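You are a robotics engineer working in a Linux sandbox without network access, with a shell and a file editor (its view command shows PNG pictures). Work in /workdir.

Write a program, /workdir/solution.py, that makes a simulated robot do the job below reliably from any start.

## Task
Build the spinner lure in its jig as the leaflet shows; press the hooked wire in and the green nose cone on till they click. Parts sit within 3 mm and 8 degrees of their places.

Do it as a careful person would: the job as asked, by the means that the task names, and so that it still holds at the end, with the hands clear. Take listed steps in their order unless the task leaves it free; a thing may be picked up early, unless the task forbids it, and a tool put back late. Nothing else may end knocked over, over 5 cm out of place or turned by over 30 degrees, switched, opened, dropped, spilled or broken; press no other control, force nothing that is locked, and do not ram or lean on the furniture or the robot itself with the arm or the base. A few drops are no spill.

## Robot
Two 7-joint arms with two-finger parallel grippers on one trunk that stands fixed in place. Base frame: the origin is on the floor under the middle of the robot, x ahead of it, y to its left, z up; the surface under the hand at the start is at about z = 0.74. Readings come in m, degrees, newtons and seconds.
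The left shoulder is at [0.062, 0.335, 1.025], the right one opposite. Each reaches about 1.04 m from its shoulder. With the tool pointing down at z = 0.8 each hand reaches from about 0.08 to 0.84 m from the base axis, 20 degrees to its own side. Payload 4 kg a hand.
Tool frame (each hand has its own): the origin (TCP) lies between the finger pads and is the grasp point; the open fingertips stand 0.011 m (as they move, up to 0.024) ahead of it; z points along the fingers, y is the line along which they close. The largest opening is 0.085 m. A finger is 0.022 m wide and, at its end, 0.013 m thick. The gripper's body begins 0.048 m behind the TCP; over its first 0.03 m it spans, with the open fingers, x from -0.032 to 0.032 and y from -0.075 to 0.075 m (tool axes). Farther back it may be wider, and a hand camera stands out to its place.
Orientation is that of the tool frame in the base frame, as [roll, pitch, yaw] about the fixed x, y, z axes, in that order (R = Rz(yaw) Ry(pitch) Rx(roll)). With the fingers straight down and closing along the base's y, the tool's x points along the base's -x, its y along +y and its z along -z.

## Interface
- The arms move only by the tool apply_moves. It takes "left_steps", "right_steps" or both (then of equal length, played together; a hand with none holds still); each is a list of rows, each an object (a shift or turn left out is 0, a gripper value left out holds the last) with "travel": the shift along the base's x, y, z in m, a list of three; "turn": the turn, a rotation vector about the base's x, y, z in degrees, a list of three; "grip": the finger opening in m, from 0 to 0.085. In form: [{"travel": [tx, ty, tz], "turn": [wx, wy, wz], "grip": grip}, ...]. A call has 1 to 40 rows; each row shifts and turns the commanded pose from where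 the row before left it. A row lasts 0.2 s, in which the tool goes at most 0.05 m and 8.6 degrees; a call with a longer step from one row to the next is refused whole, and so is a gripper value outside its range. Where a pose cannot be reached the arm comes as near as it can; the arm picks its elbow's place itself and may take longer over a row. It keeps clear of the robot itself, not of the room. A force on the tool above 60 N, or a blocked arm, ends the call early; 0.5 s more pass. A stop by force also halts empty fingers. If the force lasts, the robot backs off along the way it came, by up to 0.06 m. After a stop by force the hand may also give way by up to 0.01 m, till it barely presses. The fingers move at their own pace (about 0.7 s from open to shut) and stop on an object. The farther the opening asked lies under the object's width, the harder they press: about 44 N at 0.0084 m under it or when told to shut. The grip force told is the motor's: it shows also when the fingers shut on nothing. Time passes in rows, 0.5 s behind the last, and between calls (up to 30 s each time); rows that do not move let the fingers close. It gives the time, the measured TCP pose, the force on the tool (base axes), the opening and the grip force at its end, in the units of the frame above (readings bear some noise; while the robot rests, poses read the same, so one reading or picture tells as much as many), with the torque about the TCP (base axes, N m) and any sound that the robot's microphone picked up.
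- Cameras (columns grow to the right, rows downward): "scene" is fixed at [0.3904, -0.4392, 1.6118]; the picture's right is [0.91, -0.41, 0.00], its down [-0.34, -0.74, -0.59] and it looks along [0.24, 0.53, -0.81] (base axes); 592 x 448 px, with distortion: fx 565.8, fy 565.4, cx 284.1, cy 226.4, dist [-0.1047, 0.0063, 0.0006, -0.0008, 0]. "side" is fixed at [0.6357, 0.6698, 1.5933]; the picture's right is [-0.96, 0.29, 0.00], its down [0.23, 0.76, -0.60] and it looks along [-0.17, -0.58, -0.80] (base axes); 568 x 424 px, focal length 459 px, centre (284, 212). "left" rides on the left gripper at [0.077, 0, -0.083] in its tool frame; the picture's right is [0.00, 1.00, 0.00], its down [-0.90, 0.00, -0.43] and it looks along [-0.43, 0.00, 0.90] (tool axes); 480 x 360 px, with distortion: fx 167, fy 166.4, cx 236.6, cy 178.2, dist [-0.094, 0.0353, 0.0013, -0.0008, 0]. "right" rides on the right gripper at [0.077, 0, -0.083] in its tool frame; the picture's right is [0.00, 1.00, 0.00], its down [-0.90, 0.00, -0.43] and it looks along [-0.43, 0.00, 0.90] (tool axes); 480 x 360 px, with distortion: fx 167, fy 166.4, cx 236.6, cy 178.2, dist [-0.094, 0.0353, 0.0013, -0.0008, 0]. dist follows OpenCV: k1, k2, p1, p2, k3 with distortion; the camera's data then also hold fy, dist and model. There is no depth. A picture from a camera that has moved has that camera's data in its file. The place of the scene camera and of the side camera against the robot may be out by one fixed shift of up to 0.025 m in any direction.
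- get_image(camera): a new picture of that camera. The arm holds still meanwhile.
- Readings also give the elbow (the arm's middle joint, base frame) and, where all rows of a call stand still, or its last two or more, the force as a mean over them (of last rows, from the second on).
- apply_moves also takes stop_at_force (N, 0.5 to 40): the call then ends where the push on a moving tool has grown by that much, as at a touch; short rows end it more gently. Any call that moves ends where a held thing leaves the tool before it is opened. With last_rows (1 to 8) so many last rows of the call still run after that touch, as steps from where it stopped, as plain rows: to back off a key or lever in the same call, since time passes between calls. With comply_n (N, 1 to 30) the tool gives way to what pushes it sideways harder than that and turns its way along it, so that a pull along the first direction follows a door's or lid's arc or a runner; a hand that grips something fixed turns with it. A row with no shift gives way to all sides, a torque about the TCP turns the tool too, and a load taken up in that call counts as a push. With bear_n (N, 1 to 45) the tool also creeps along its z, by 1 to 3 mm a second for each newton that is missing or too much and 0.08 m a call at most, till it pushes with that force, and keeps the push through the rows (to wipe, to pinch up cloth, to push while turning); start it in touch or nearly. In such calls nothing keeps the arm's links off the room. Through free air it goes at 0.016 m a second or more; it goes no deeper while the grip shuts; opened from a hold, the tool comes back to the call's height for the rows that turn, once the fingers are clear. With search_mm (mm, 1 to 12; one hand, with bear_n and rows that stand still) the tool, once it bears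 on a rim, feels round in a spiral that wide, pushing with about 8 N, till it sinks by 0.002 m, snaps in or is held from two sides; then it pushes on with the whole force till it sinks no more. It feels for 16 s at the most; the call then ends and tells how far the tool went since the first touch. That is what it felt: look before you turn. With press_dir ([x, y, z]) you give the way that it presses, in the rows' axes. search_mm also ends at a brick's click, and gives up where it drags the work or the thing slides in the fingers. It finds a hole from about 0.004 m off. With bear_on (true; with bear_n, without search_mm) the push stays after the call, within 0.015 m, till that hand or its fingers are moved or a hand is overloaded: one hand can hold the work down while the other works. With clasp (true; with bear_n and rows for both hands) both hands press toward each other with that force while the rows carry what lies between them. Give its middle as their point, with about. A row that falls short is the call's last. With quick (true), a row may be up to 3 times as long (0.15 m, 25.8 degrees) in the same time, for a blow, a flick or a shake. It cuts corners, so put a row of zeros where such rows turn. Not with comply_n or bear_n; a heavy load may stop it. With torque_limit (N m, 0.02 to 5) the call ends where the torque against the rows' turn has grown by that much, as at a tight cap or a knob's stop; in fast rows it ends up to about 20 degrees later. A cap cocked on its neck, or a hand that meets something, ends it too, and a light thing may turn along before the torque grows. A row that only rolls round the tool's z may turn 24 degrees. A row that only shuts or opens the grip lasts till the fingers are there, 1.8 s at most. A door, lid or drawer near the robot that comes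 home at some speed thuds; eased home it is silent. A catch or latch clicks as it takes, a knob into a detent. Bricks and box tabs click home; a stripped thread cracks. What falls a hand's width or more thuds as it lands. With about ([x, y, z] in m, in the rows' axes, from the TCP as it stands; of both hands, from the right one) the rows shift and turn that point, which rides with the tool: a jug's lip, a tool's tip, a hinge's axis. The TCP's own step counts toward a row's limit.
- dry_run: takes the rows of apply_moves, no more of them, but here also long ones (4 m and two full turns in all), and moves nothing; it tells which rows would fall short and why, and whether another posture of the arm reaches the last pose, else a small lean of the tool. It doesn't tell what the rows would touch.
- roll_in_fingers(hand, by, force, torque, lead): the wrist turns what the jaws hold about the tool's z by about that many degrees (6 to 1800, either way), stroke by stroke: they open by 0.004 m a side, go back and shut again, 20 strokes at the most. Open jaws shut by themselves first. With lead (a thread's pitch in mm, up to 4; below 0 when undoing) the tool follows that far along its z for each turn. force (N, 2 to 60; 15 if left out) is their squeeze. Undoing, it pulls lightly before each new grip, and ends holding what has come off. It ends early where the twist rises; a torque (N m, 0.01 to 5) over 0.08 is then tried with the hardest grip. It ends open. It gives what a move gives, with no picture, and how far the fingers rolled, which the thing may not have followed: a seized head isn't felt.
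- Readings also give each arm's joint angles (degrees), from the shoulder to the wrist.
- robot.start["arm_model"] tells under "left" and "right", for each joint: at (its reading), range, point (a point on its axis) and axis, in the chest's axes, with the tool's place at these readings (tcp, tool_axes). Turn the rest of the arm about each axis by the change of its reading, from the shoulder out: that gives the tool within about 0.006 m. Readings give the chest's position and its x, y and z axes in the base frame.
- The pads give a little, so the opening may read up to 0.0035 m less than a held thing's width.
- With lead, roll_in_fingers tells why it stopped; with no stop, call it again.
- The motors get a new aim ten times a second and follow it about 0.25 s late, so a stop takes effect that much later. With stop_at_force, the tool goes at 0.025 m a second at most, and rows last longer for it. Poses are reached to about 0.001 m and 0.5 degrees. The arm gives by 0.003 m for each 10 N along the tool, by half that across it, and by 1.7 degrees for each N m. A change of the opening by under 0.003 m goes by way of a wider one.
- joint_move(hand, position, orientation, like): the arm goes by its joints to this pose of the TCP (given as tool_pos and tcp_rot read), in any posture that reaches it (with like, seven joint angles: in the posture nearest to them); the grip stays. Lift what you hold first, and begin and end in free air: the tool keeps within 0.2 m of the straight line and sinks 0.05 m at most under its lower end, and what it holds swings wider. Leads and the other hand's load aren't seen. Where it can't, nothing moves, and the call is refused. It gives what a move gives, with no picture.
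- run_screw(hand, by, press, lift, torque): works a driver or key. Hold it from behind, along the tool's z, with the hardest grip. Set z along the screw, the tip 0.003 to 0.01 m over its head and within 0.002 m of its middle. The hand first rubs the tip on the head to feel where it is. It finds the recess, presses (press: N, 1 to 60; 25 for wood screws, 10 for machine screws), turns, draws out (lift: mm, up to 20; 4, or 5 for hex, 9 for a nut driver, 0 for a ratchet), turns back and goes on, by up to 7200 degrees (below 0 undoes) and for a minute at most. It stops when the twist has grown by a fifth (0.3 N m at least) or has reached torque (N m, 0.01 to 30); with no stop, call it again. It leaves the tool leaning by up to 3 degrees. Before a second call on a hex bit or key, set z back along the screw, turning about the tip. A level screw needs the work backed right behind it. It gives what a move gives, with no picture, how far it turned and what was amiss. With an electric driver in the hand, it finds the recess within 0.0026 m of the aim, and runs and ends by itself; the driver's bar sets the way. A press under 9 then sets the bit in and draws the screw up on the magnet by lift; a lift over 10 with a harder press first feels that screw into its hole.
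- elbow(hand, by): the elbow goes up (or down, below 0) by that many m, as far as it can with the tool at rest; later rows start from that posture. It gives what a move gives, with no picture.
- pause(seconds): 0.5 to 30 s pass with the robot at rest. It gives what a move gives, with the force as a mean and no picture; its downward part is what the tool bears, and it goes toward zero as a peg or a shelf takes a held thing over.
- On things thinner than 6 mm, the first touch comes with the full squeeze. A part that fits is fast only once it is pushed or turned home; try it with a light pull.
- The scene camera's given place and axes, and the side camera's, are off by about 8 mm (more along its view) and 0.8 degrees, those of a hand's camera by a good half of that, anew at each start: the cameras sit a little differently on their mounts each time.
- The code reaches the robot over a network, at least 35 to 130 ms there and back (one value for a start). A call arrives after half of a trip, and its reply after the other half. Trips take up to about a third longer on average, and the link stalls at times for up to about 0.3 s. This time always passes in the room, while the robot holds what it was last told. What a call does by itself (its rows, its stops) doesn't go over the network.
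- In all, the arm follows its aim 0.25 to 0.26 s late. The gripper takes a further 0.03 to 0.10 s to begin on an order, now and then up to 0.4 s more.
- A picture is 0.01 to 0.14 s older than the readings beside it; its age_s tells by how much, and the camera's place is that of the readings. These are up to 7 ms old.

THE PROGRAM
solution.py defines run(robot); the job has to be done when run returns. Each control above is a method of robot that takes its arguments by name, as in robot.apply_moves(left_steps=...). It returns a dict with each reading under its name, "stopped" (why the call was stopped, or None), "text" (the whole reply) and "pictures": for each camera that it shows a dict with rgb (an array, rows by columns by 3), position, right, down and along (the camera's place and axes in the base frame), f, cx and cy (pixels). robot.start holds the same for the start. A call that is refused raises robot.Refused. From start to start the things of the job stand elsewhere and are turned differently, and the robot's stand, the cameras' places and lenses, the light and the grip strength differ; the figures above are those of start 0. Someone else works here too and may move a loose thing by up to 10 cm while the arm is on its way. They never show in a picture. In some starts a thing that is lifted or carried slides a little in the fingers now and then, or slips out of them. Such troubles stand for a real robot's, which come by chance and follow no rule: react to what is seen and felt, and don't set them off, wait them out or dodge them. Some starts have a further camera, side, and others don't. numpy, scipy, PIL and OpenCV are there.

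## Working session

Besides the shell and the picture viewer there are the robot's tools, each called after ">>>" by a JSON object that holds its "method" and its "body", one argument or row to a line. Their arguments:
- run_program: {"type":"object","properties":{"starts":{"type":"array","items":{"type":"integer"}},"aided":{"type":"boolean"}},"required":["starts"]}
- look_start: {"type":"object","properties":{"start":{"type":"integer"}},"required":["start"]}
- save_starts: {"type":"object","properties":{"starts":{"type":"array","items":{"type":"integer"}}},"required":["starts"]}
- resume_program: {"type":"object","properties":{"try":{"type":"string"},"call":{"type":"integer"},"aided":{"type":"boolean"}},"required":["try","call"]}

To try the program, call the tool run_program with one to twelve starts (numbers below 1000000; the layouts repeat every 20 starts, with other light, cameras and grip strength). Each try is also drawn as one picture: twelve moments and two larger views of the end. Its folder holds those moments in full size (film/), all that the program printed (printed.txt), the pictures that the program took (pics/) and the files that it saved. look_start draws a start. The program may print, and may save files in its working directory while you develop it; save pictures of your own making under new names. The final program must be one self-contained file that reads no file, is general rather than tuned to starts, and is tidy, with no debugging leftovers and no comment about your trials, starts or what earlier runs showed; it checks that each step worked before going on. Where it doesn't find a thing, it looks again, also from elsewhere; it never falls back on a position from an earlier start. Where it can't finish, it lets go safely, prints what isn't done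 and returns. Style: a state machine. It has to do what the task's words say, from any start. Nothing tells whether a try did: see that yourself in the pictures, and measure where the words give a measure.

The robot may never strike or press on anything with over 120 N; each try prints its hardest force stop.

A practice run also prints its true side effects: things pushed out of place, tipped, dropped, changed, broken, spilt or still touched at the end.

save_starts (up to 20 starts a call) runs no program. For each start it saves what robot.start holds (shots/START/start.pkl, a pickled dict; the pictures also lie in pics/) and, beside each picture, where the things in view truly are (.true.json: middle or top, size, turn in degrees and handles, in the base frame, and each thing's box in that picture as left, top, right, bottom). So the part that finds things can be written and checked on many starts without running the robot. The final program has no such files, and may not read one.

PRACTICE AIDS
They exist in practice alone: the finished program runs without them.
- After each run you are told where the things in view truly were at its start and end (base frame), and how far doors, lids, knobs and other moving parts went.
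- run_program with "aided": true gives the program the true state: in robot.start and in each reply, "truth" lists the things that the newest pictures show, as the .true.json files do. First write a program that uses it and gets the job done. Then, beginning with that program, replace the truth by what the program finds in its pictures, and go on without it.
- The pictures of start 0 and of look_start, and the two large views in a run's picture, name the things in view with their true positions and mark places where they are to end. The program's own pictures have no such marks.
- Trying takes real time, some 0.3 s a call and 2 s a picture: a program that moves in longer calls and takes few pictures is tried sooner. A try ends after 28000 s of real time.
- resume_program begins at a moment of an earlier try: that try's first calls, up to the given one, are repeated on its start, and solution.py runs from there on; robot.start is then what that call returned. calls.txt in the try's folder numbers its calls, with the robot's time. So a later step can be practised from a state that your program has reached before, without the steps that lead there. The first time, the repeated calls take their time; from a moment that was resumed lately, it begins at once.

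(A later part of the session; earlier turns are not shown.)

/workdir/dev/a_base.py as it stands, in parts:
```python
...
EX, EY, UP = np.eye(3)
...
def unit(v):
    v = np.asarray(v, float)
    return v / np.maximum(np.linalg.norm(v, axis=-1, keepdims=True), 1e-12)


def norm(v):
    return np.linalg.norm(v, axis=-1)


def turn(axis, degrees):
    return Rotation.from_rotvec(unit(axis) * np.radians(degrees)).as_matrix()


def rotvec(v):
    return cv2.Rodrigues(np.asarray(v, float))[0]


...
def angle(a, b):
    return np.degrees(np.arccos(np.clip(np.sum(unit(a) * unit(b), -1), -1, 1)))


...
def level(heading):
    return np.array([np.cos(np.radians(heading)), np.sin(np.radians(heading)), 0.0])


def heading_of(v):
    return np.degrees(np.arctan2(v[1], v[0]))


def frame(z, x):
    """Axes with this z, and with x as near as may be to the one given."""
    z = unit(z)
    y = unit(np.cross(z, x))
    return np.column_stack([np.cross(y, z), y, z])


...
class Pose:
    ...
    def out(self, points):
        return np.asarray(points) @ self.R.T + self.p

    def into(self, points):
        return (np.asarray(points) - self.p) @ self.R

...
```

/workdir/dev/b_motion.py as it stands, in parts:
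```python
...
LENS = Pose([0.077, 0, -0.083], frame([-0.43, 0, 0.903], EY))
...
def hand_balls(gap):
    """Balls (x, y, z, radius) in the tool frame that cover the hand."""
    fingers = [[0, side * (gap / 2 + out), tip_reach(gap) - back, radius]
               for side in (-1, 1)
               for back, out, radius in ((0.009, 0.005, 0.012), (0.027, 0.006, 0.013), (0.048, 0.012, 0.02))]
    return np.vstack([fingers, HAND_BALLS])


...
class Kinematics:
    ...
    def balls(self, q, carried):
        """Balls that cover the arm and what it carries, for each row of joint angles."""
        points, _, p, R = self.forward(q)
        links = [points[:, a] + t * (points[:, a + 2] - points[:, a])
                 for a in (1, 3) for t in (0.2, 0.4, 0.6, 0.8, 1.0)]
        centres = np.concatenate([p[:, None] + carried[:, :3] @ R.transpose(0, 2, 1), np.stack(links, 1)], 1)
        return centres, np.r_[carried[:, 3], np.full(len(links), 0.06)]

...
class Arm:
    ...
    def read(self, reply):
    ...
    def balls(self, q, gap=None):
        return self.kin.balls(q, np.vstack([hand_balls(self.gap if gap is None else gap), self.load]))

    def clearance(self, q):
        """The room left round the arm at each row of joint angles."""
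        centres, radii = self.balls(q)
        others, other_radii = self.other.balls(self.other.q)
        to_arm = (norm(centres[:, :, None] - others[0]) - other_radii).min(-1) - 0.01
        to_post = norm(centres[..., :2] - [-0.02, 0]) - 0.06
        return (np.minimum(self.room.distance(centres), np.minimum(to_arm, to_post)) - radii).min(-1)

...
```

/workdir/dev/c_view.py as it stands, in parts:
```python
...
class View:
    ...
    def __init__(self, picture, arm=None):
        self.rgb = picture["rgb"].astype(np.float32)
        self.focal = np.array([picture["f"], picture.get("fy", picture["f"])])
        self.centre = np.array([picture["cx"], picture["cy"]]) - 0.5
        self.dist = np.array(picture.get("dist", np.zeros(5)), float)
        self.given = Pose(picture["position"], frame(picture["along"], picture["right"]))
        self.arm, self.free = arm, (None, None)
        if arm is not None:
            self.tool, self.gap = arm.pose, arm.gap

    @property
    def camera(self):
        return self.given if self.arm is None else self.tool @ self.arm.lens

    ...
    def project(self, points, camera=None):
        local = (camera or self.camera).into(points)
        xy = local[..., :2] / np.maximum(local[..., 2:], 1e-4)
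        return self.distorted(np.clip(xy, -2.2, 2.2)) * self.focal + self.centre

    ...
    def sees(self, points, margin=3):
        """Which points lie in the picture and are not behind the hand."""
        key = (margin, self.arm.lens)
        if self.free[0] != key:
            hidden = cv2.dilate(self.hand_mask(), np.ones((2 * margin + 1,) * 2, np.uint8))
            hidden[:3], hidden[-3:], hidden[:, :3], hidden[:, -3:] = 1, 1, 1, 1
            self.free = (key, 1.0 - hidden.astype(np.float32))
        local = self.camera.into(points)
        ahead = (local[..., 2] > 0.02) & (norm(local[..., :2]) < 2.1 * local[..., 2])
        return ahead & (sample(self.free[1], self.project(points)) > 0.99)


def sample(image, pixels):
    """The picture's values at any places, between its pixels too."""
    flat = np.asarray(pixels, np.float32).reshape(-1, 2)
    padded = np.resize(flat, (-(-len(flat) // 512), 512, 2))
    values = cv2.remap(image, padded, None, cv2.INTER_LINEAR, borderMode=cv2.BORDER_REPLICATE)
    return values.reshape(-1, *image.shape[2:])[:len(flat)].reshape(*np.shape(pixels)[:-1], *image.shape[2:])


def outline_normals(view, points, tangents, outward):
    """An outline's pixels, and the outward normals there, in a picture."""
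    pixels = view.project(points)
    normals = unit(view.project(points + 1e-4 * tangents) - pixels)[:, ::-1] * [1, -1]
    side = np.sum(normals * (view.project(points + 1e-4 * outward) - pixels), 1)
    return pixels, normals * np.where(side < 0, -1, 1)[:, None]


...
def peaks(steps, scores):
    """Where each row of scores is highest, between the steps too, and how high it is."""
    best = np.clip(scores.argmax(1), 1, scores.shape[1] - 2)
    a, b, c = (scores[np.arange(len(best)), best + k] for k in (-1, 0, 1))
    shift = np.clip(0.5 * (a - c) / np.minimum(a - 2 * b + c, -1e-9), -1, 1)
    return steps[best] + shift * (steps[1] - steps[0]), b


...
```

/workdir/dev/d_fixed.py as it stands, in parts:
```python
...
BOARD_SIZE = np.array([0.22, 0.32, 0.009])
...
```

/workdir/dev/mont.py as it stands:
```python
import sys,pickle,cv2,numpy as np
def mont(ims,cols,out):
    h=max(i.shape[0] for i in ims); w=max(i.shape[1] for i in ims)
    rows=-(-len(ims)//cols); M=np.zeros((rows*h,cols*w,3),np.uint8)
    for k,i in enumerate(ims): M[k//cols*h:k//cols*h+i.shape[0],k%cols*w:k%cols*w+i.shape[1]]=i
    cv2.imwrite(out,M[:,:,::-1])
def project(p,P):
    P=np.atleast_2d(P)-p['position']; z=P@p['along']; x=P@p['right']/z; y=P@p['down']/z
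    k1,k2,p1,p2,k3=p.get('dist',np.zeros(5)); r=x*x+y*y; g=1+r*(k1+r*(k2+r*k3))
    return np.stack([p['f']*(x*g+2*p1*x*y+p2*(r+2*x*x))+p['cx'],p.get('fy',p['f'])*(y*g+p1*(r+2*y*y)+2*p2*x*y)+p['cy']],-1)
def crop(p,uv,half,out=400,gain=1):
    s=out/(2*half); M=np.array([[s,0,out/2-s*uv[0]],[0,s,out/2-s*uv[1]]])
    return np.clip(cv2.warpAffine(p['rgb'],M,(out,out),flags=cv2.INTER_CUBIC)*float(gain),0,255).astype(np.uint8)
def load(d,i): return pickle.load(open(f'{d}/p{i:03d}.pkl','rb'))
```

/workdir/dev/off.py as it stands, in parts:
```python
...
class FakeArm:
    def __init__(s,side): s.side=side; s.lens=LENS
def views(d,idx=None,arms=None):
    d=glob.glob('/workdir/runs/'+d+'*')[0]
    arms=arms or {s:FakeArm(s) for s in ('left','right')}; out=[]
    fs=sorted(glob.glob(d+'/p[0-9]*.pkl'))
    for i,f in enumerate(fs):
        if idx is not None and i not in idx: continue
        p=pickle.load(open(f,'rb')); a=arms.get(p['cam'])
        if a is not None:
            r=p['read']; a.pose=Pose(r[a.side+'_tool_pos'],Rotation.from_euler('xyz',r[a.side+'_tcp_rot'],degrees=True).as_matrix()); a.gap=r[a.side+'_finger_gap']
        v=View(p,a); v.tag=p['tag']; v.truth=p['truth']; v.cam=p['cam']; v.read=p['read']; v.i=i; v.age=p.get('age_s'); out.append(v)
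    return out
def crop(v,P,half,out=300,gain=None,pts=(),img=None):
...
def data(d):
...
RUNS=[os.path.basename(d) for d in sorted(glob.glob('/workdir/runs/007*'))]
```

View /workdir/v/b.png

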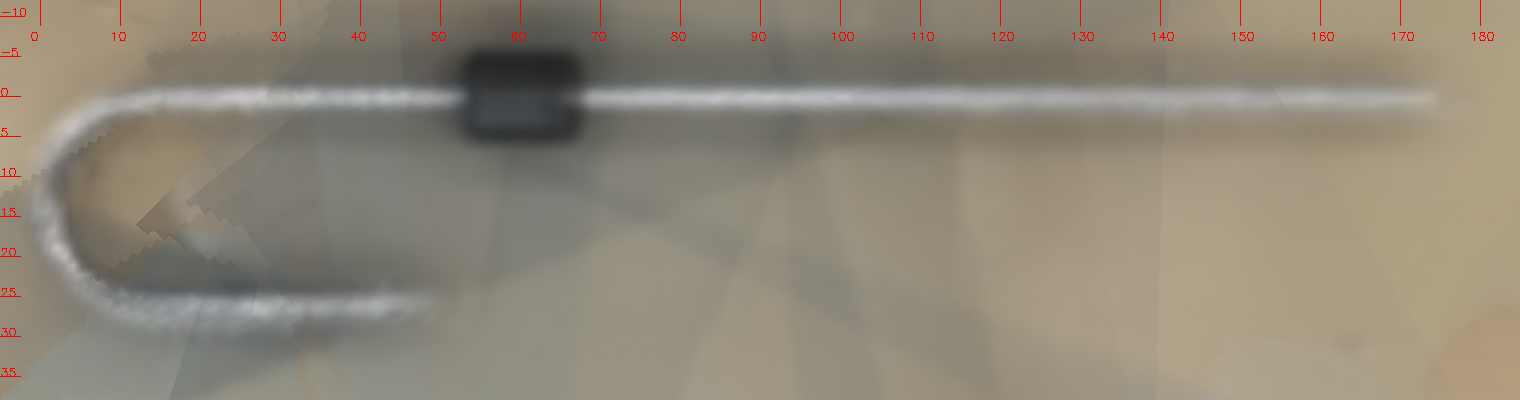

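```bash
cd /workdir/dev
cat > /tmp/t.py <<'E'
exec(open('off.py').read())
ims=[]
for d,J in (('005_start10',[.51,-.215,.785]),('005_start17',[.51,-.315,.785])):
    V=views(d)
    for v in V[:11:2]: ims.append(crop(v,J,.042,400)); print(np.round(v.camera.p-J,3))
mont(ims,4,'../v/a.png')
E
time python3 /tmp/t.py
```

```text
[-0.023 -0.042  0.159]
[-0.024  0.042  0.159]
[-0.     0.108  0.131]
[0.05  0.    0.158]
[-0.078  0.066  0.099]
[-0.13   0.     0.128]
[-0.025 -0.041  0.159]
[-0.025  0.041  0.159]
[0.    0.107 0.131]
[0.05  0.    0.159]
[-0.077  0.065  0.099]
[-0.129 -0.     0.127]
real	0m0.827s
user	0m0.923s
sys	0m0.131s
```

View /workdir/v/a.png

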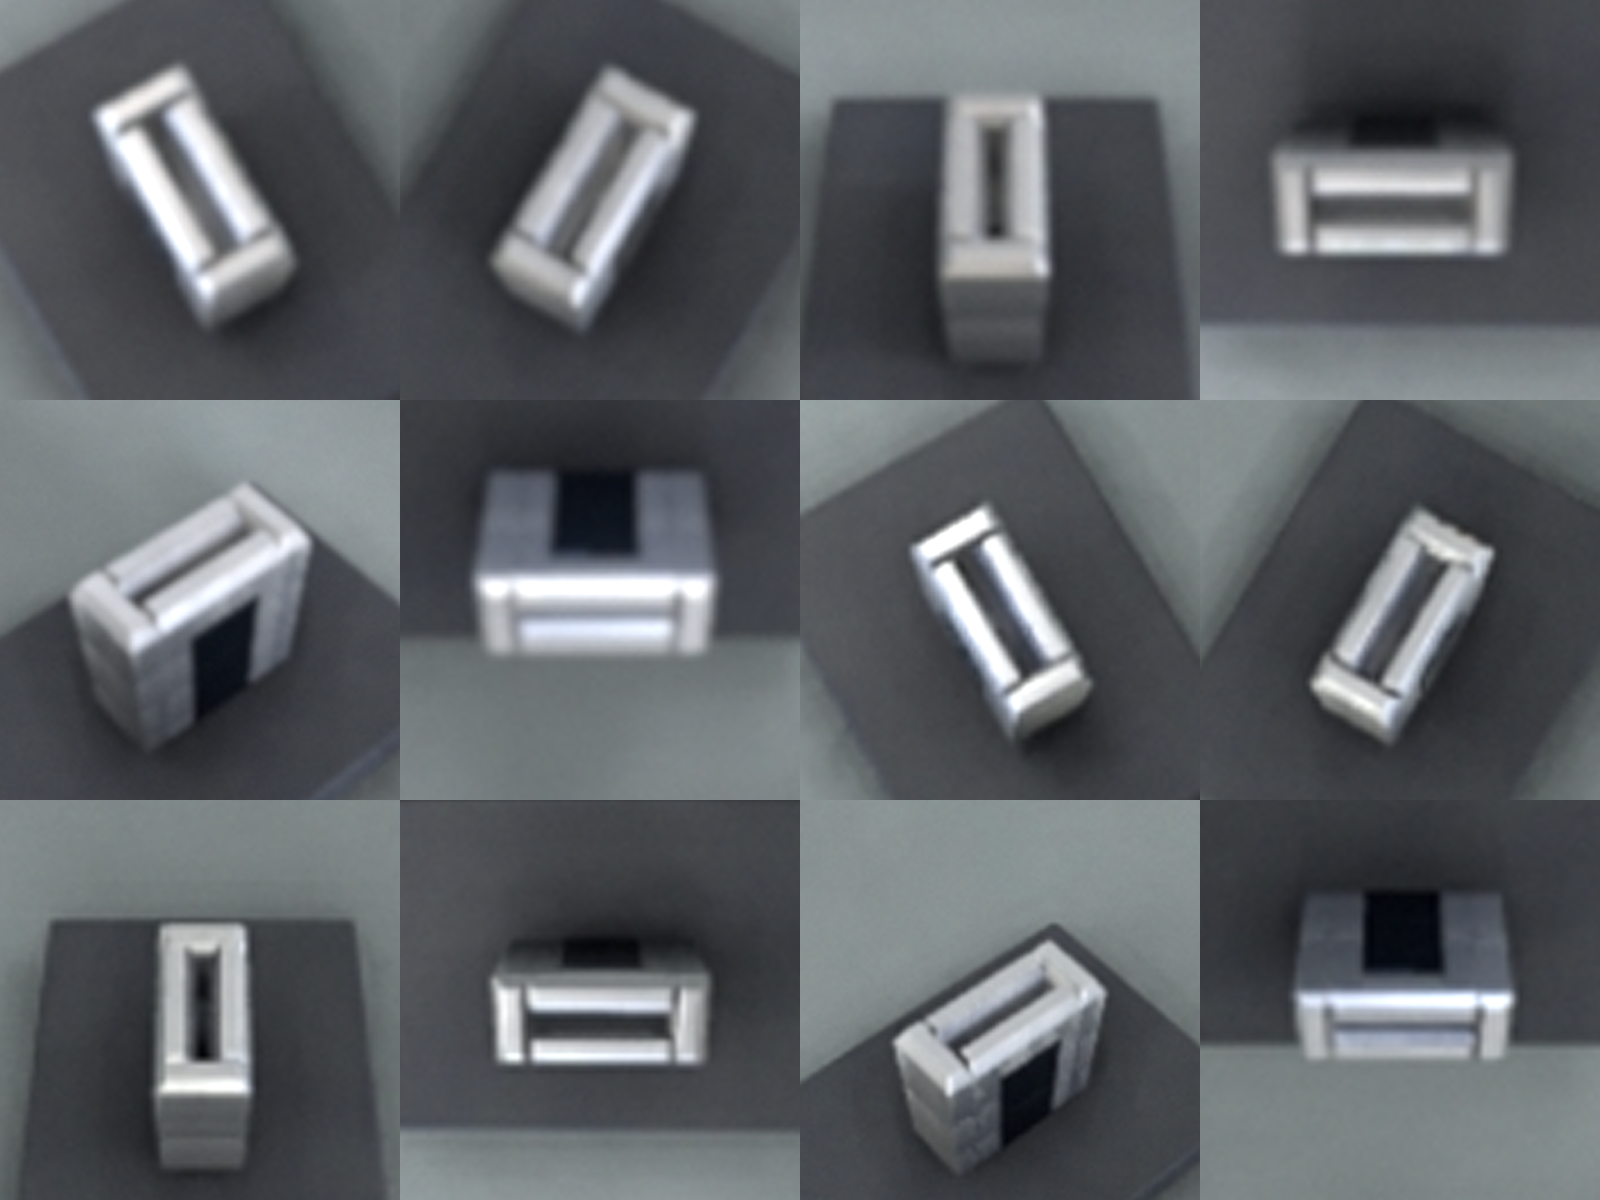

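```bash
cd /workdir/dev; python3 - <<'E'
s=open('c_view.py').read()
s=s.replace('''            self.tool, self.gap = arm.pose, arm.gap
''','''            self.tool, self.gap = arm.pose, arm.gap
            self.blockers = arm.other.covered()
''')
s=s.replace('''        """Which points lie in the picture and are not behind the hand."""''','''        """Which points lie in the picture and are not behind a hand or the other arm."""''')
s=s.replace('''        return ahead & (sample(self.free[1], self.project(points)) > 0.99)
''','''        clear = ahead & (sample(self.free[1], self.project(points)) > 0.99)
        centres = self.camera.into(self.blockers[:, :3])
        along = np.clip(unit(local) @ centres.T, 0, norm(local)[..., None])
        misses = np.sum(centres ** 2, 1) - 2 * along * (unit(local) @ centres.T) + along ** 2
        return clear & np.all(misses > self.blockers[:, 3] ** 2, -1)

    def scale(self, points):
        """Pixels to the metre at these points."""
        return self.focal[0] / np.maximum(self.camera.into(points)[..., 2], 0.02)

    def map(self, maker):
        """A map that is worked out from this picture, once."""
        if maker not in self.maps:
            self.maps[maker] = maker(self.rgb).astype(np.float32)
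        return self.maps[maker]
''')
s=s.replace("self.arm, self.free = arm, (None, None)","self.arm, self.free, self.maps = arm, (None, None), {}")
s+='''def blur(image, sigma):
    return cv2.GaussianBlur(image, (0, 0), sigma)


def climb(score, pose, spread, rounds=12, count=250):
    """Search round a pose, along and about its own axes, for the one that scores best."""
    random = np.random.default_rng(1)
    mean, cover = np.zeros(6), np.diag(np.square(spread))
    best = (-np.inf, pose)
    for _ in range(rounds):
        steps = random.multivariate_normal(mean, cover, count)
        steps[0] = mean
        places, axes = pose.out(steps[:, :3]), pose.R @ Rotation.from_rotvec(steps[:, 3:]).as_matrix()
        scores = score(places, axes)
        top = np.argsort(-scores)[:count // 8]
        if scores[top[0]] > best[0]:
            best = (scores[top[0]], Pose(places[top[0]], axes[top[0]]))
        mean = steps[top].mean(0)
        cover = 0.3 * cover + 0.8 * np.cov(steps[top].T)
    return best


def placed(points, places, axes):
    """Model points at many poses."""
    return places[:, None] + points @ axes.transpose(0, 2, 1)


def fit(views, pose, match, reaches, slack):
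    """Move a model till its points lie on the marks that match() finds for them in the pictures.

    match(view, pose, reach) gives model points, their marks, the normals there and weights.
    slack is how far the model may well be off, along and about its own axes.
    Gives the pose, and the weight of the marks that agree with it in each picture.
    """
    x = np.zeros(6)

    def moved(x):
        return pose @ Pose(x[:3], rotvec(x[3:]))

    def misfit(x):
        return [np.sum((view.project(moved(x).out(points)) - marks) * normals, 1)
                for view, (points, marks, normals, _) in zip(views, found)]

    for reach in reaches:
        found = [match(view, moved(x), reach) for view in views]
        weights = np.concatenate([f[3] for f in found])
        for width in np.array([1.0, 0.5, 0.3, 0.25]) * max(reach, 1.6):
            error = np.concatenate(misfit(x))
            J = np.column_stack([np.concatenate(misfit(x + 1e-5 * e)) - error for e in np.eye(6)]) / 1e-5
            trust = weights / (1 + (error / width) ** 2) ** 2
            prior = 1 / np.square(slack)
            x = x - np.linalg.solve(J.T @ (J * trust[:, None]) + np.diag(prior), J.T @ (trust * error) + prior * x)
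    return moved(x), np.array([np.sum(f[3] * (np.abs(error) < 0.9)) for f, error in zip(found, misfit(x))])


'''
s=s.replace('''    flat = np.asarray(pixels, np.float32).reshape(-1, 2)
''','''    flat = np.asarray(pixels, np.float32).reshape(-1, 2)
    if len(flat) == 0:
        return np.zeros((*np.shape(pixels)[:-1], *image.shape[2:]), np.float32)
''')
open('c_view.py','w').write(s)
s=open('b_motion.py').read()
s=s.replace('''    def clearance(self, q):''','''    def covered(self):
        """Balls (x, y, z, radius) that cover this arm and its hand where they now are."""
        centres, radii = self.kin.balls(self.q, hand_balls(self.gap))
        return np.column_stack([centres[0] + self.pose.p - self.kin.pose(self.q).p, radii])

    def clearance(self, q):''')
open('b_motion.py','w').write(s)
s=open('off.py').read()
s=s.replace("def __init__(s,side): s.side=side; s.lens=LENS","def __init__(s,side): s.side=side; s.lens=LENS; s.other=s; s.oth=None\n    def covered(s): return s.oth")
s=s.replace("a.gap=r[a.side+'_finger_gap']","a.gap=r[a.side+'_finger_gap']\n            o='left' if a.side=='right' else 'right'; hb=hand_balls(r[o+'_finger_gap']); a.oth=np.column_stack([read_pose(r,o).out(hb[:,:3]),hb[:,3]])")
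s=s.replace("def views(","def read_pose(r,o): return Pose(r[o+'_tool_pos'],Rotation.from_euler('xyz',r[o+'_tcp_rot'],degrees=True).as_matrix())\ndef views(")
open('off.py','w').write(s)
E
cat > e_wire.py <<'E'
# ------------------------------------------------------------ the hooked wire
# Its frame has the origin in the collar, z toward the tip and x toward the hook's point.

WIRE_RADIUS, COLLAR_RADIUS, COLLAR_HALF = 0.0015, 0.006, 0.007
WIRE_TIP, WIRE_FOOT, BEND = 0.1145, -0.0605, 0.013


def wire_sketch():
    """Points along the wire's middle with their tangents, the shaft's first."""
    knee = WIRE_FOOT + WIRE_RADIUS + BEND
    shaft = np.r_[np.arange(knee + 0.004, -0.01, 0.004), np.arange(0.012, WIRE_TIP - 0.001, 0.004)]
    leg = np.arange(knee + 0.004, -0.013, 0.004)
    bend = np.radians(np.arange(0, 181, 15))
    points = np.vstack([np.outer(shaft, UP), np.outer(leg, UP) + 2 * BEND * EX,
                        np.column_stack([BEND - BEND * np.cos(bend), 0 * bend, knee - BEND * np.sin(bend)])])
    tangents = np.vstack([np.tile(UP, (len(shaft) + len(leg), 1)),
                          np.column_stack([np.sin(bend), 0 * bend, -np.cos(bend)])])
    return points, tangents, len(shaft)


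WIRE_POINTS, WIRE_TANGENTS, SHAFT_POINTS = wire_sketch()
WIRE_BALLS = np.vstack([np.column_stack([WIRE_POINTS, np.full(len(WIRE_POINTS), 0.002)]),
                        [[0, 0, z, COLLAR_RADIUS + 0.001] for z in (-0.004, 0.004)],
                        [[0, 0, WIRE_TIP - 0.001, 0.002], [2 * BEND, 0, -0.012, 0.002]]])


def shifted(image, dx, dy):
    return cv2.warpAffine(image, np.array([[1, 0, dx], [0, 1, dy]], float), image.shape[1::-1],
                          borderMode=cv2.BORDER_REPLICATE)


def stands_out(core, one_side, other_side):
    """How much a thing differs, in the same way, from what lies on both sides of it."""
    return np.sqrt(np.clip(np.sum((core - one_side) * (core - other_side), -1), 0, None)) / (core.mean(-1) + 25)


def thin_lines(rgb):
    smooth, best = blur(rgb, 0.5), 0
    for direction in range(0, 180, 30):
        for width in (2.0, 3.5):
            dx, dy, _ = width * level(direction)
            best = np.maximum(best, stands_out(smooth, shifted(smooth, dx, dy), shifted(smooth, -dx, -dy)))
    lines = np.clip((best - 0.06) / 0.25, 0, 1)
    return (blur(lines, 0.8) + blur(lines, 2.0)) / 2


def darkness(rgb):
    """Where the picture is a dark grey, against what lies round about."""
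    bright = blur(rgb.max(-1), 0.8)
    ground = blur(cv2.morphologyEx(bright, cv2.MORPH_CLOSE, np.ones((21, 21))), 2)
    return np.clip((0.85 - (bright + 5) / (ground + 5)) / 0.35, 0, 1)


def wire_score(views, pose):
    """A measure, for poses near the given one, of how well the pictures show the wire there."""
    points = np.vstack([WIRE_POINTS[::2], [[0, 0, z] for z in (-0.004, 0, 0.004)]])
    weights = np.r_[np.ones(len(points) - 3), np.full(3, 3.0)]
    seen = [weights * view.sees(pose.out(points)) for view in views]

    def score(places, axes):
        total = np.zeros(len(places))
        for view, weight in zip(views, seen):
            if weight.any():
                pixels = view.project(placed(points, places, axes))
                total += np.hstack([sample(view.map(thin_lines), pixels[:, :-3]),
                                    sample(view.map(darkness), pixels[:, -3:])]) @ weight
        return total / max(np.sum(seen), 1.5 * weights.sum())

    return score


def match_wire(view, pose, reach):
    sideways = unit(np.cross(UP, pose.into(view.camera.p)))
    points = np.vstack([WIRE_POINTS, np.zeros((2, 3))])
    tangents = np.vstack([WIRE_TANGENTS, UP, sideways])
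    radii = np.r_[np.full(len(WIRE_POINTS), WIRE_RADIUS), COLLAR_RADIUS, COLLAR_HALF]
    weights = np.r_[np.ones(len(WIRE_POINTS)), 3, 6]
    keep = view.sees(pose.out(points), 4)
    spots, tangents = pose.out(points[keep]), tangents[keep] @ pose.R.T
    pixels, normals = outline_normals(view, spots, tangents, tangents)
    half = (radii[keep] * view.scale(spots))[:, None, None]
    steps = np.arange(-reach - 0.5, reach + 0.51, 0.5)
    way = normals[:, None]

    def band(offset):
        middle = pixels[:, None] + (steps[:, None] + offset) * way
        return np.mean([sample(view.rgb, middle + k * way[..., ::-1] * [0.8, -0.8]) for k in (-1, 1)], 0)

    inner = np.maximum(0.4 * half, half - 1.1)
    offsets, strength = peaks(steps, stands_out((band(-inner) + band(inner)) / 2, band(-half - 1.1), band(half + 1.1)))
    return points[keep], pixels + offsets[:, None] * normals, normals, weights[keep] * np.clip(strength / 0.1 - 0.7, 0, 1)


def fit_wire(views, pose, shift=0.005, lean=4, roll=15):
    """The wire's pose near a guess, and how well the pictures bear it out."""
    spread = np.r_[np.full(3, shift), np.radians([lean, lean, roll])]
    _, pose = climb(wire_score(views, pose), pose, spread)
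    pose, _ = fit(views, pose, match_wire, (2.5, 1.5, 1.5), spread)
    return pose, wire_score(views, pose)(pose.p[None], pose.R[None])[0]


def find_wire(views, ground):
    """Look for the wire where it lies: a dark collar with a thin shaft and a hook on it."""
    grid = ground.grid(0.010)
    dark = mosaic(views, darkness, grid)
    blobs = blur(dark, 2) - blur(dark, 5)
    results = []
    for row, column in summits(blobs, 9, 6):
        collar = grid[row, column]
        tries = [(collar + rise * UP, frame(level(heading) + slope * UP, level(heading + side)))
                 for heading in range(0, 360, 3) for side in (90, -90)
                 for rise in (-0.004, 0.005) for slope in (-0.12, 0, 0.12)]
        places, axes = (np.array(a) for a in zip(*tries))
        near = [view for view in views if view.sees(collar[None])[0]]
        scores = np.concatenate([wire_score(near, Pose(collar, axes[i]))(places[i:i + 60], axes[i:i + 60])
                                 for i in range(0, len(places), 60)])
        results.append((scores.max(), Pose(places[scores.argmax()], axes[scores.argmax()])))
    results.sort(key=lambda result: -result[0])
    return max((fit_wire(views, pose) for _, pose in results[:2]), key=lambda result: result[1], default=(None, 0))


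E
cat >> d_fixed.py <<'E'
class Ground:
    """The stretch of table round the parts board, where loose parts may lie."""

    def __init__(self, board, table_z):
        self.board, self.table_z = board, table_z

    def grid(self, height, step=0.002):
        x, y = np.meshgrid(np.arange(-0.27, 0.3, step), np.arange(-0.33, 0.3, step), indexing="ij")
        return np.stack([x + self.board.p[0], y + self.board.p[1], np.full(x.shape, self.table_z + height)], -1)

    def height(self, points):
        on_board = np.all(np.abs(self.board.into(points)[..., :2]) < BOARD_SIZE[:2] / 2, -1)
        return self.table_z + BOARD_SIZE[2] * on_board


def mosaic(views, maker, grid):
    """The mean of a map over the pictures that see each point of a grid."""
    total, count = 0, 0
    for view in views:
        seen = view.sees(grid, 5) * np.clip(view.scale(grid) / 800, 0, 1) ** 2
        total, count = total + seen * sample(view.map(maker), view.project(grid)), count + seen
    return (total / (count + 0.3)).astype(np.float32)


def summits(image, apart, count):
    """Rows and columns of the highest local peaks."""
    places = np.argwhere((image == ndimage.maximum_filter(image, 2 * apart + 1)) & (image > 0))
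    return places[np.argsort(-image[tuple(places.T)])[:count]]


E
cat >> xdev.py <<'E'
def truth_wire(t):
    s=level(t['yaw']); d=level(t['yaw']-90)*np.sin(np.radians(t['tilt']))+UP*np.cos(np.radians(t['tilt']))
    R=frame(d,s); return Pose(np.array(t['centre'])-R@[.011,0,.027],R)
def wire_error(W,t):
    return '%s dir %.1f tilt %.1f roll %.0f'%(np.round((W.out([.011,0,.027])-t['centre'])*1000,1),(heading_of(W.x)-t['yaw']+180)%360-180,angle(W.z,UP)-t['tilt'],np.degrees(np.arcsin(W.x[2])))
def truth_board(T):
    t=T['lure parts board']; return Pose([*t['centre'][:2],.749],turn(UP,t['yaw']+90))
E
cat > /tmp/t.py <<'E'
exec(open('off.py').read())
ims=[]
for d in RUNS:
    V=data(d); t=V[10].truth['hooked wire']; G=Ground(truth_board(V[10].truth),.74)
    S=[v for v in V if v.tag=='survey']; t0=time.time()
    W,sc=find_wire(S,G); t1=time.time()
    W2,sc2=fit_wire(S+V[10:12],W,.003,2,10)
    print(d[-2:],'%.2f'%sc,wire_error(W,t),'| %.2f'%sc2,wire_error(W2,t),'%.1f %.1f'%(t1-t0,time.time()-t1))
    ims.append(crop(V[10],t['centre'],.11,400,pts=[W.out(WIRE_POINTS),W2.out(WIRE_POINTS)]))
mont(ims,4,'../v/a.png')
E
time python3 /tmp/t.py
```

```text
20 0.80 [-0.7  0.1 -0.4] dir -0.1 tilt -0.4 roll 1 | 0.79 [-0.  -0.1  0.3] dir -0.2 tilt 0.1 roll 3 2.5 0.5
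22 0.66 [ 0.3 -0.1 -3.4] dir 0.0 tilt 0.2 roll -16 | 0.66 [ 0.2 -0.5 -0.3] dir 0.2 tilt -0.6 roll -18 2.3 0.5
23 0.73 [ 1.  -1.7 -2. ] dir 0.2 tilt -0.8 roll -7 | 0.75 [-0.2  0.1  1.8] dir -0.4 tilt -1.3 roll -13 2.2 0.5
25 0.75 [ 1.2 -0.7 -0.5] dir -1.2 tilt -0.2 roll -15 | 0.76 [-0.2  0.6 -1.3] dir 0.5 tilt 1.3 roll -16 2.2 0.5
27 0.74 [-1.   0.5 -9.5] dir 3.3 tilt 9.4 roll -14 | 0.77 [-0.6  0.8  0.7] dir 0.5 tilt 0.4 roll -16 2.2 0.5
28 0.72 [ 0.5 -0.2 -0.3] dir 0.8 tilt 1.4 roll 1 | 0.73 [-0.7  0.2 -3.4] dir 0.6 tilt 4.6 roll -6 2.2 0.5
29 0.67 [-1.3 -0.5 -1.7] dir 2.3 tilt 1.9 roll -20 | 0.71 [-0.3  0.3  0.8] dir 0.8 tilt 1.5 roll -16 2.2 0.5
31 0.72 [ 0.   0.1 -4.3] dir -1.9 tilt 1.3 roll 0 | 0.71 [-0.6 -1.2 -5.3] dir -1.0 tilt 0.6 roll -1 2.4 0.5
34 0.77 [-1.3 -1.3 -2.2] dir 0.3 tilt 0.7 roll -3 | 0.77 [-0.3  0.2  0.8] dir 0.9 tilt -0.7 roll -5 2.3 0.5
36 0.83 [-68.9 -17.2  -0.9] dir -112.8 tilt 2.1 roll 50 | 0.76 [-68.2 -21.9  -0.1] dir -128.9 tilt -6.1 roll 48 2.3 0.5
38 0.69 [-0.3  0.6 -0. ] dir 0.8 tilt -1.4 roll -13 | 0.72 [-0.4 -0.2  0.4] dir -0.2 tilt -0.0 roll -10 2.2 0.5
39 0.69 [ 0.7 -0.3  0.8] dir -0.2 tilt 0.2 roll -39 | 0.72 [ 0.7 -0.5  0.9] dir 0.2 tilt 0.5 roll -39 2.3 0.5
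real	0m34.309s
user	0m35.107s
sys	0m1.100s
```

```bash
cd /workdir/dev; cat > /tmp/t.py <<'E'
exec(open('off.py').read())
ims=[]
for d in ('007_start28','007_start31','007_start36'):
    V=data(d); t=V[10].truth['hooked wire']; G=Ground(truth_board(V[10].truth),.74)
    S=[v for v in V if v.tag=='survey']; t0=time.time()
    W,sc=find_wire(S,G); t1=time.time()
    W2,sc2=fit_wire(S+V[10:12],W,.003,2,10)
    T=truth_wire(t); W3,_=fit(S+V[10:12],T,match_wire,(3,2,1.5,1.5),[.003]*3+[.05,.05,.3])
    print(wire_error(W3,t),wire_score(S+V[10:12],W3)(W3.p[None],W3.R[None]),sc2)
    for v in S[1:]+V[10:12]:
        print(np.round(v.camera.p-t['centre'],2),end='')
        ims.append(crop(v,t['centre'],.1,280,pts=[W2.out(WIRE_POINTS[::2]),W3.out(WIRE_POINTS[1::2])]))
    for v in S[1:]+V[10:12]:
        ims.append(crop(v,t['centre'],.1,280,img=np.dstack([v.map(thin_lines),v.map(thin_lines),v.map(darkness)]),gain=255))
mont(ims,6,'../v/a.png')
E
time python3 /tmp/t.py
```

```text
[-0.6 -0.2  0.8] dir -0.2 tilt 0.1 roll 3 [0.7185] 0.7338930752305758
[0.12 0.18 0.25][0.14 0.03 0.25][0.12 0.03 0.26][0.16 0.18 0.24][0.01 0.02 0.16][-0.02 -0.04  0.14][ 0.2 -1.  -4.6] dir -1.2 tilt 2.5 roll -10 [0.6982] 0.7126449090034808
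[0.03 0.24 0.24][0.03 0.09 0.24][0.01 0.08 0.25][0.05 0.25 0.23][-0.02 -0.01  0.15][0.02 0.04 0.13][-0.4  0.5  1. ] dir 0.5 tilt -0.7 roll -1 [0.6327] 0.7618603795638372
[0.14 0.17 0.24][0.14 0.02 0.24][0.12 0.02 0.25][0.15 0.2  0.23][-0.01 -0.01  0.15][0.02 0.04 0.13]
real	0m10.400s
user	0m10.451s
sys	0m0.557s
```

View /workdir/v/a.png

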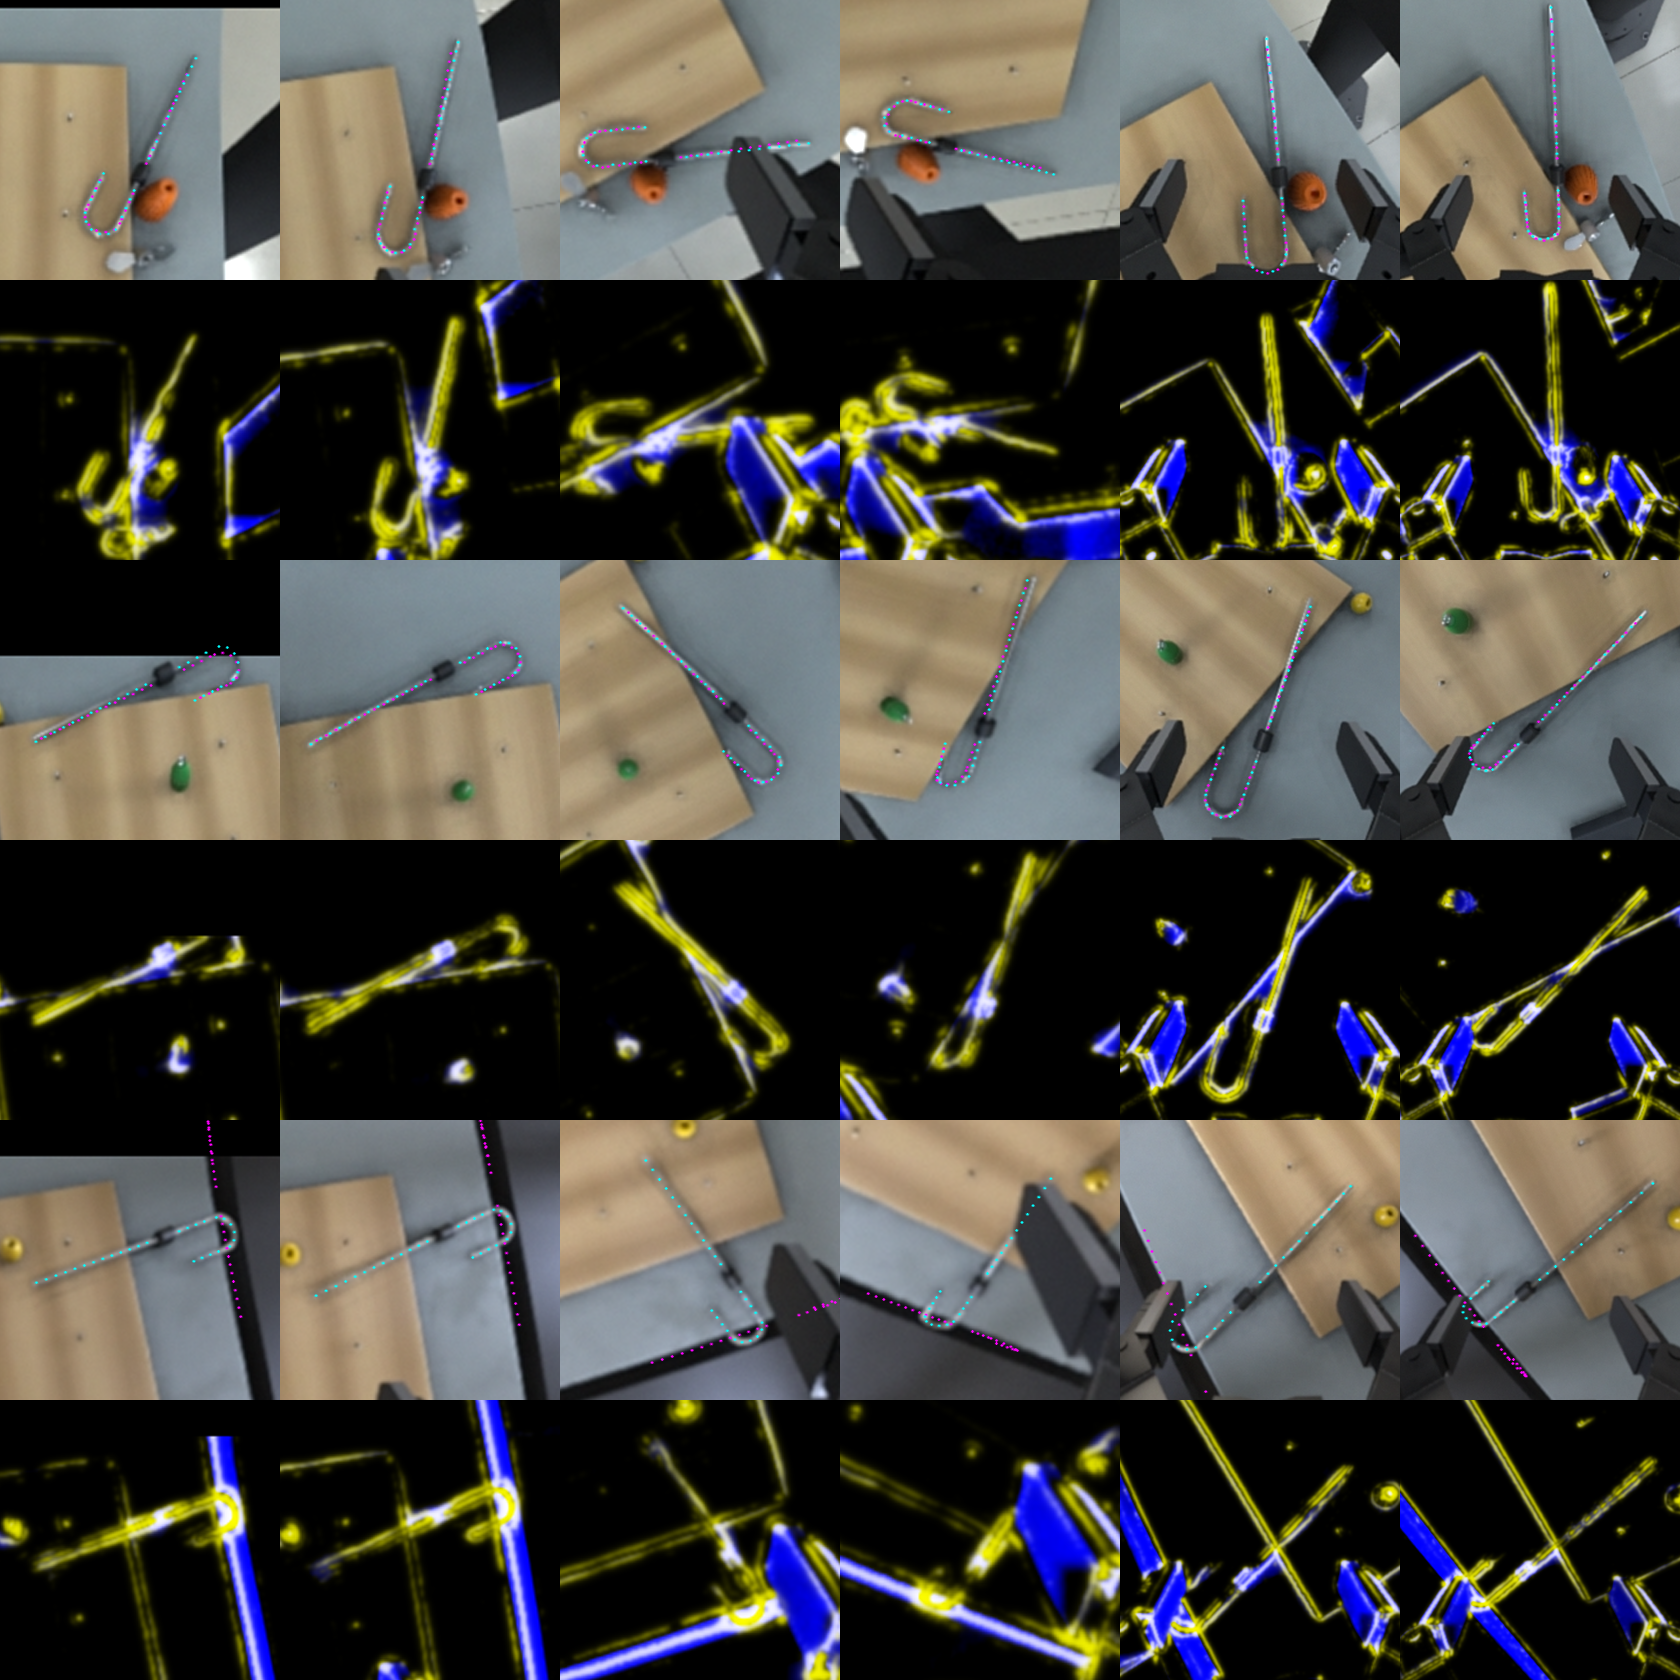

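```bash
cd /workdir/dev; python3 - <<'E'
s=open('e_wire.py').read()
old=s[s.index('def thin_lines'):s.index('def darkness')]
s=s.replace(old,'''def thin_lines(rgb):
    """Where the picture shows a thin line that is whiter than both of its sides."""
    white, best = blur(rgb.min(-1), 0.6), 0
    for direction in range(0, 180, 30):
        for width in (2.0, 3.2):
            dx, dy, _ = width * level(direction)
            best = np.maximum(best, white - np.maximum(shifted(white, dx, dy), shifted(white, -dx, -dy)))
    lines = np.clip((best / (white + 25) - 0.025) / 0.15, 0, 1)
    return blur(lines, 0.8) * 0.6 + blur(lines, 2.0)


''')
s=s.replace('''    offsets, strength = peaks(steps, stands_out((band(-inner) + band(inner)) / 2, band(-half - 1.1), band(half + 1.1)))
''','''    core, sides = (band(-inner) + band(inner)) / 2, (band(-half - 1.1), band(half + 1.1))
    expected = (2 * core.min(-1) > (sides[0] + sides[1]).min(-1)) == (radii[keep] == WIRE_RADIUS)[:, None]
    offsets, strength = peaks(steps, stands_out(core, *sides) * np.where(expected, 1, 0.4))
''')
open('e_wire.py','w').write(s)
E
cat > /tmp/t.py <<'E'
exec(open('off.py').read())
ims=[]
for d in RUNS:
    V=data(d); t=V[10].truth['hooked wire']; G=Ground(truth_board(V[10].truth),.74)
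    S=[v for v in V if v.tag=='survey']; t0=time.time()
    W,sc=find_wire(S,G); t1=time.time()
    W2,sc2=fit_wire(S+V[10:12],W,.003,2,10)
    print(d[-2:],'%.2f'%sc,wire_error(W,t),'| %.2f'%sc2,wire_error(W2,t),'%.1f %.1f'%(t1-t0,time.time()-t1))
E
time python3 /tmp/t.py; python3 - <<'E'
import pickle
s=pickle.load(open('/workdir/runs/007_start20/start.pkl','rb')); print([k for k in s]); print(s['arm_model']['left']['range'],s['left_tcp_rot'],s['left_tool_pos'])
E
```

```text
20 0.83 [-0.7  0.1  0. ] dir -0.1 tilt -0.2 roll 2 | 0.85 [-0.  -0.1  0.4] dir -0.2 tilt 0.2 roll 3 2.0 0.3
22 0.71 [-0.1 -0.3  0.7] dir 0.1 tilt -0.3 roll -12 | 0.77 [-0.1 -0.5  1.1] dir 0.1 tilt -0.7 roll -13 1.9 0.3
23 0.66 [ 1.3 -1.1 -3.3] dir -0.5 tilt 0.9 roll -14 | 0.71 [0.  0.5 0.7] dir -0.9 tilt 0.4 roll -16 1.8 0.3
25 0.56 [ 0.5  0.9 -1.1] dir 0.5 tilt 1.3 roll -13 | 0.67 [-0.   0.8 -0.2] dir 0.4 tilt 0.9 roll -14 1.7 0.3
27 0.74 [-0.6  0.8  0.2] dir 0.7 tilt 0.8 roll -16 | 0.79 [-0.6  0.8  1.1] dir 0.3 tilt -0.0 roll -16 1.8 0.3
28 0.67 [-0.  -0.4  2.7] dir 0.4 tilt -1.0 roll 1 | 0.73 [-0.5 -0.3  1.8] dir -0.0 tilt -0.3 roll 1 1.7 0.3
29 0.52 [-0.2  0.9  3.1] dir -0.7 tilt -1.1 roll -15 | 0.63 [-0.4  0.5  1.4] dir 0.4 tilt 0.9 roll -15 1.8 0.3
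31 0.57 [-0.1 -0.4 -1.1] dir -0.2 tilt -0.2 roll -5 | 0.64 [-0.2 -0.2 -0.7] dir 0.0 tilt -0.4 roll -5 1.9 0.3
34 0.70 [0.3 0.  1.5] dir 0.5 tilt -0.8 roll -6 | 0.76 [0.  0.4 1.8] dir 0.8 tilt -1.2 roll -6 1.7 0.3
36 0.67 [0.4 0.6 1.1] dir 0.4 tilt -0.2 roll -0 | 0.69 [-0.4  0.6  1.2] dir 0.7 tilt -0.8 roll 0 1.8 0.3
38 0.57 [-1.1 -0.3  1. ] dir -0.0 tilt 0.1 roll -12 | 0.68 [-0.4 -0.2  0.2] dir -0.2 tilt 0.3 roll -12 1.7 0.3
39 0.68 [0.1 0.1 2.8] dir -1.5 tilt -1.2 roll -31 | 0.74 [-0.2 -0.3  1.9] dir -0.6 tilt -0.3 roll -31 2.2 0.3
['stopped', 'text', 'time', 'left_tool_pos', 'left_tcp_rot', 'left_wrist_force', 'left_wrist_torque', 'left_finger_gap', 'left_grasp_force', 'left_joint angles', 'left_elbow', 'right_tool_pos', 'right_tcp_rot', 'right_wrist_force', 'right_wrist_torque', 'right_finger_gap', 'right_grasp_force', 'right_joint angles', 'right_elbow', 'chest position', 'chest axes', 'truth', 'pictures', 'arm_model']
[[-175.0, 175.0], [-126.0, 126.0], [-175.0, 175.0], [2.0, 145.0], [-175.0, 175.0], [-117.0, 117.0], [-175.0, 175.0]] [-180.0, 0.0, -180.0] [0.499, 0.3796, 1.0663]
real	0m26.622s
user	0m26.806s
sys	0m1.369s
```

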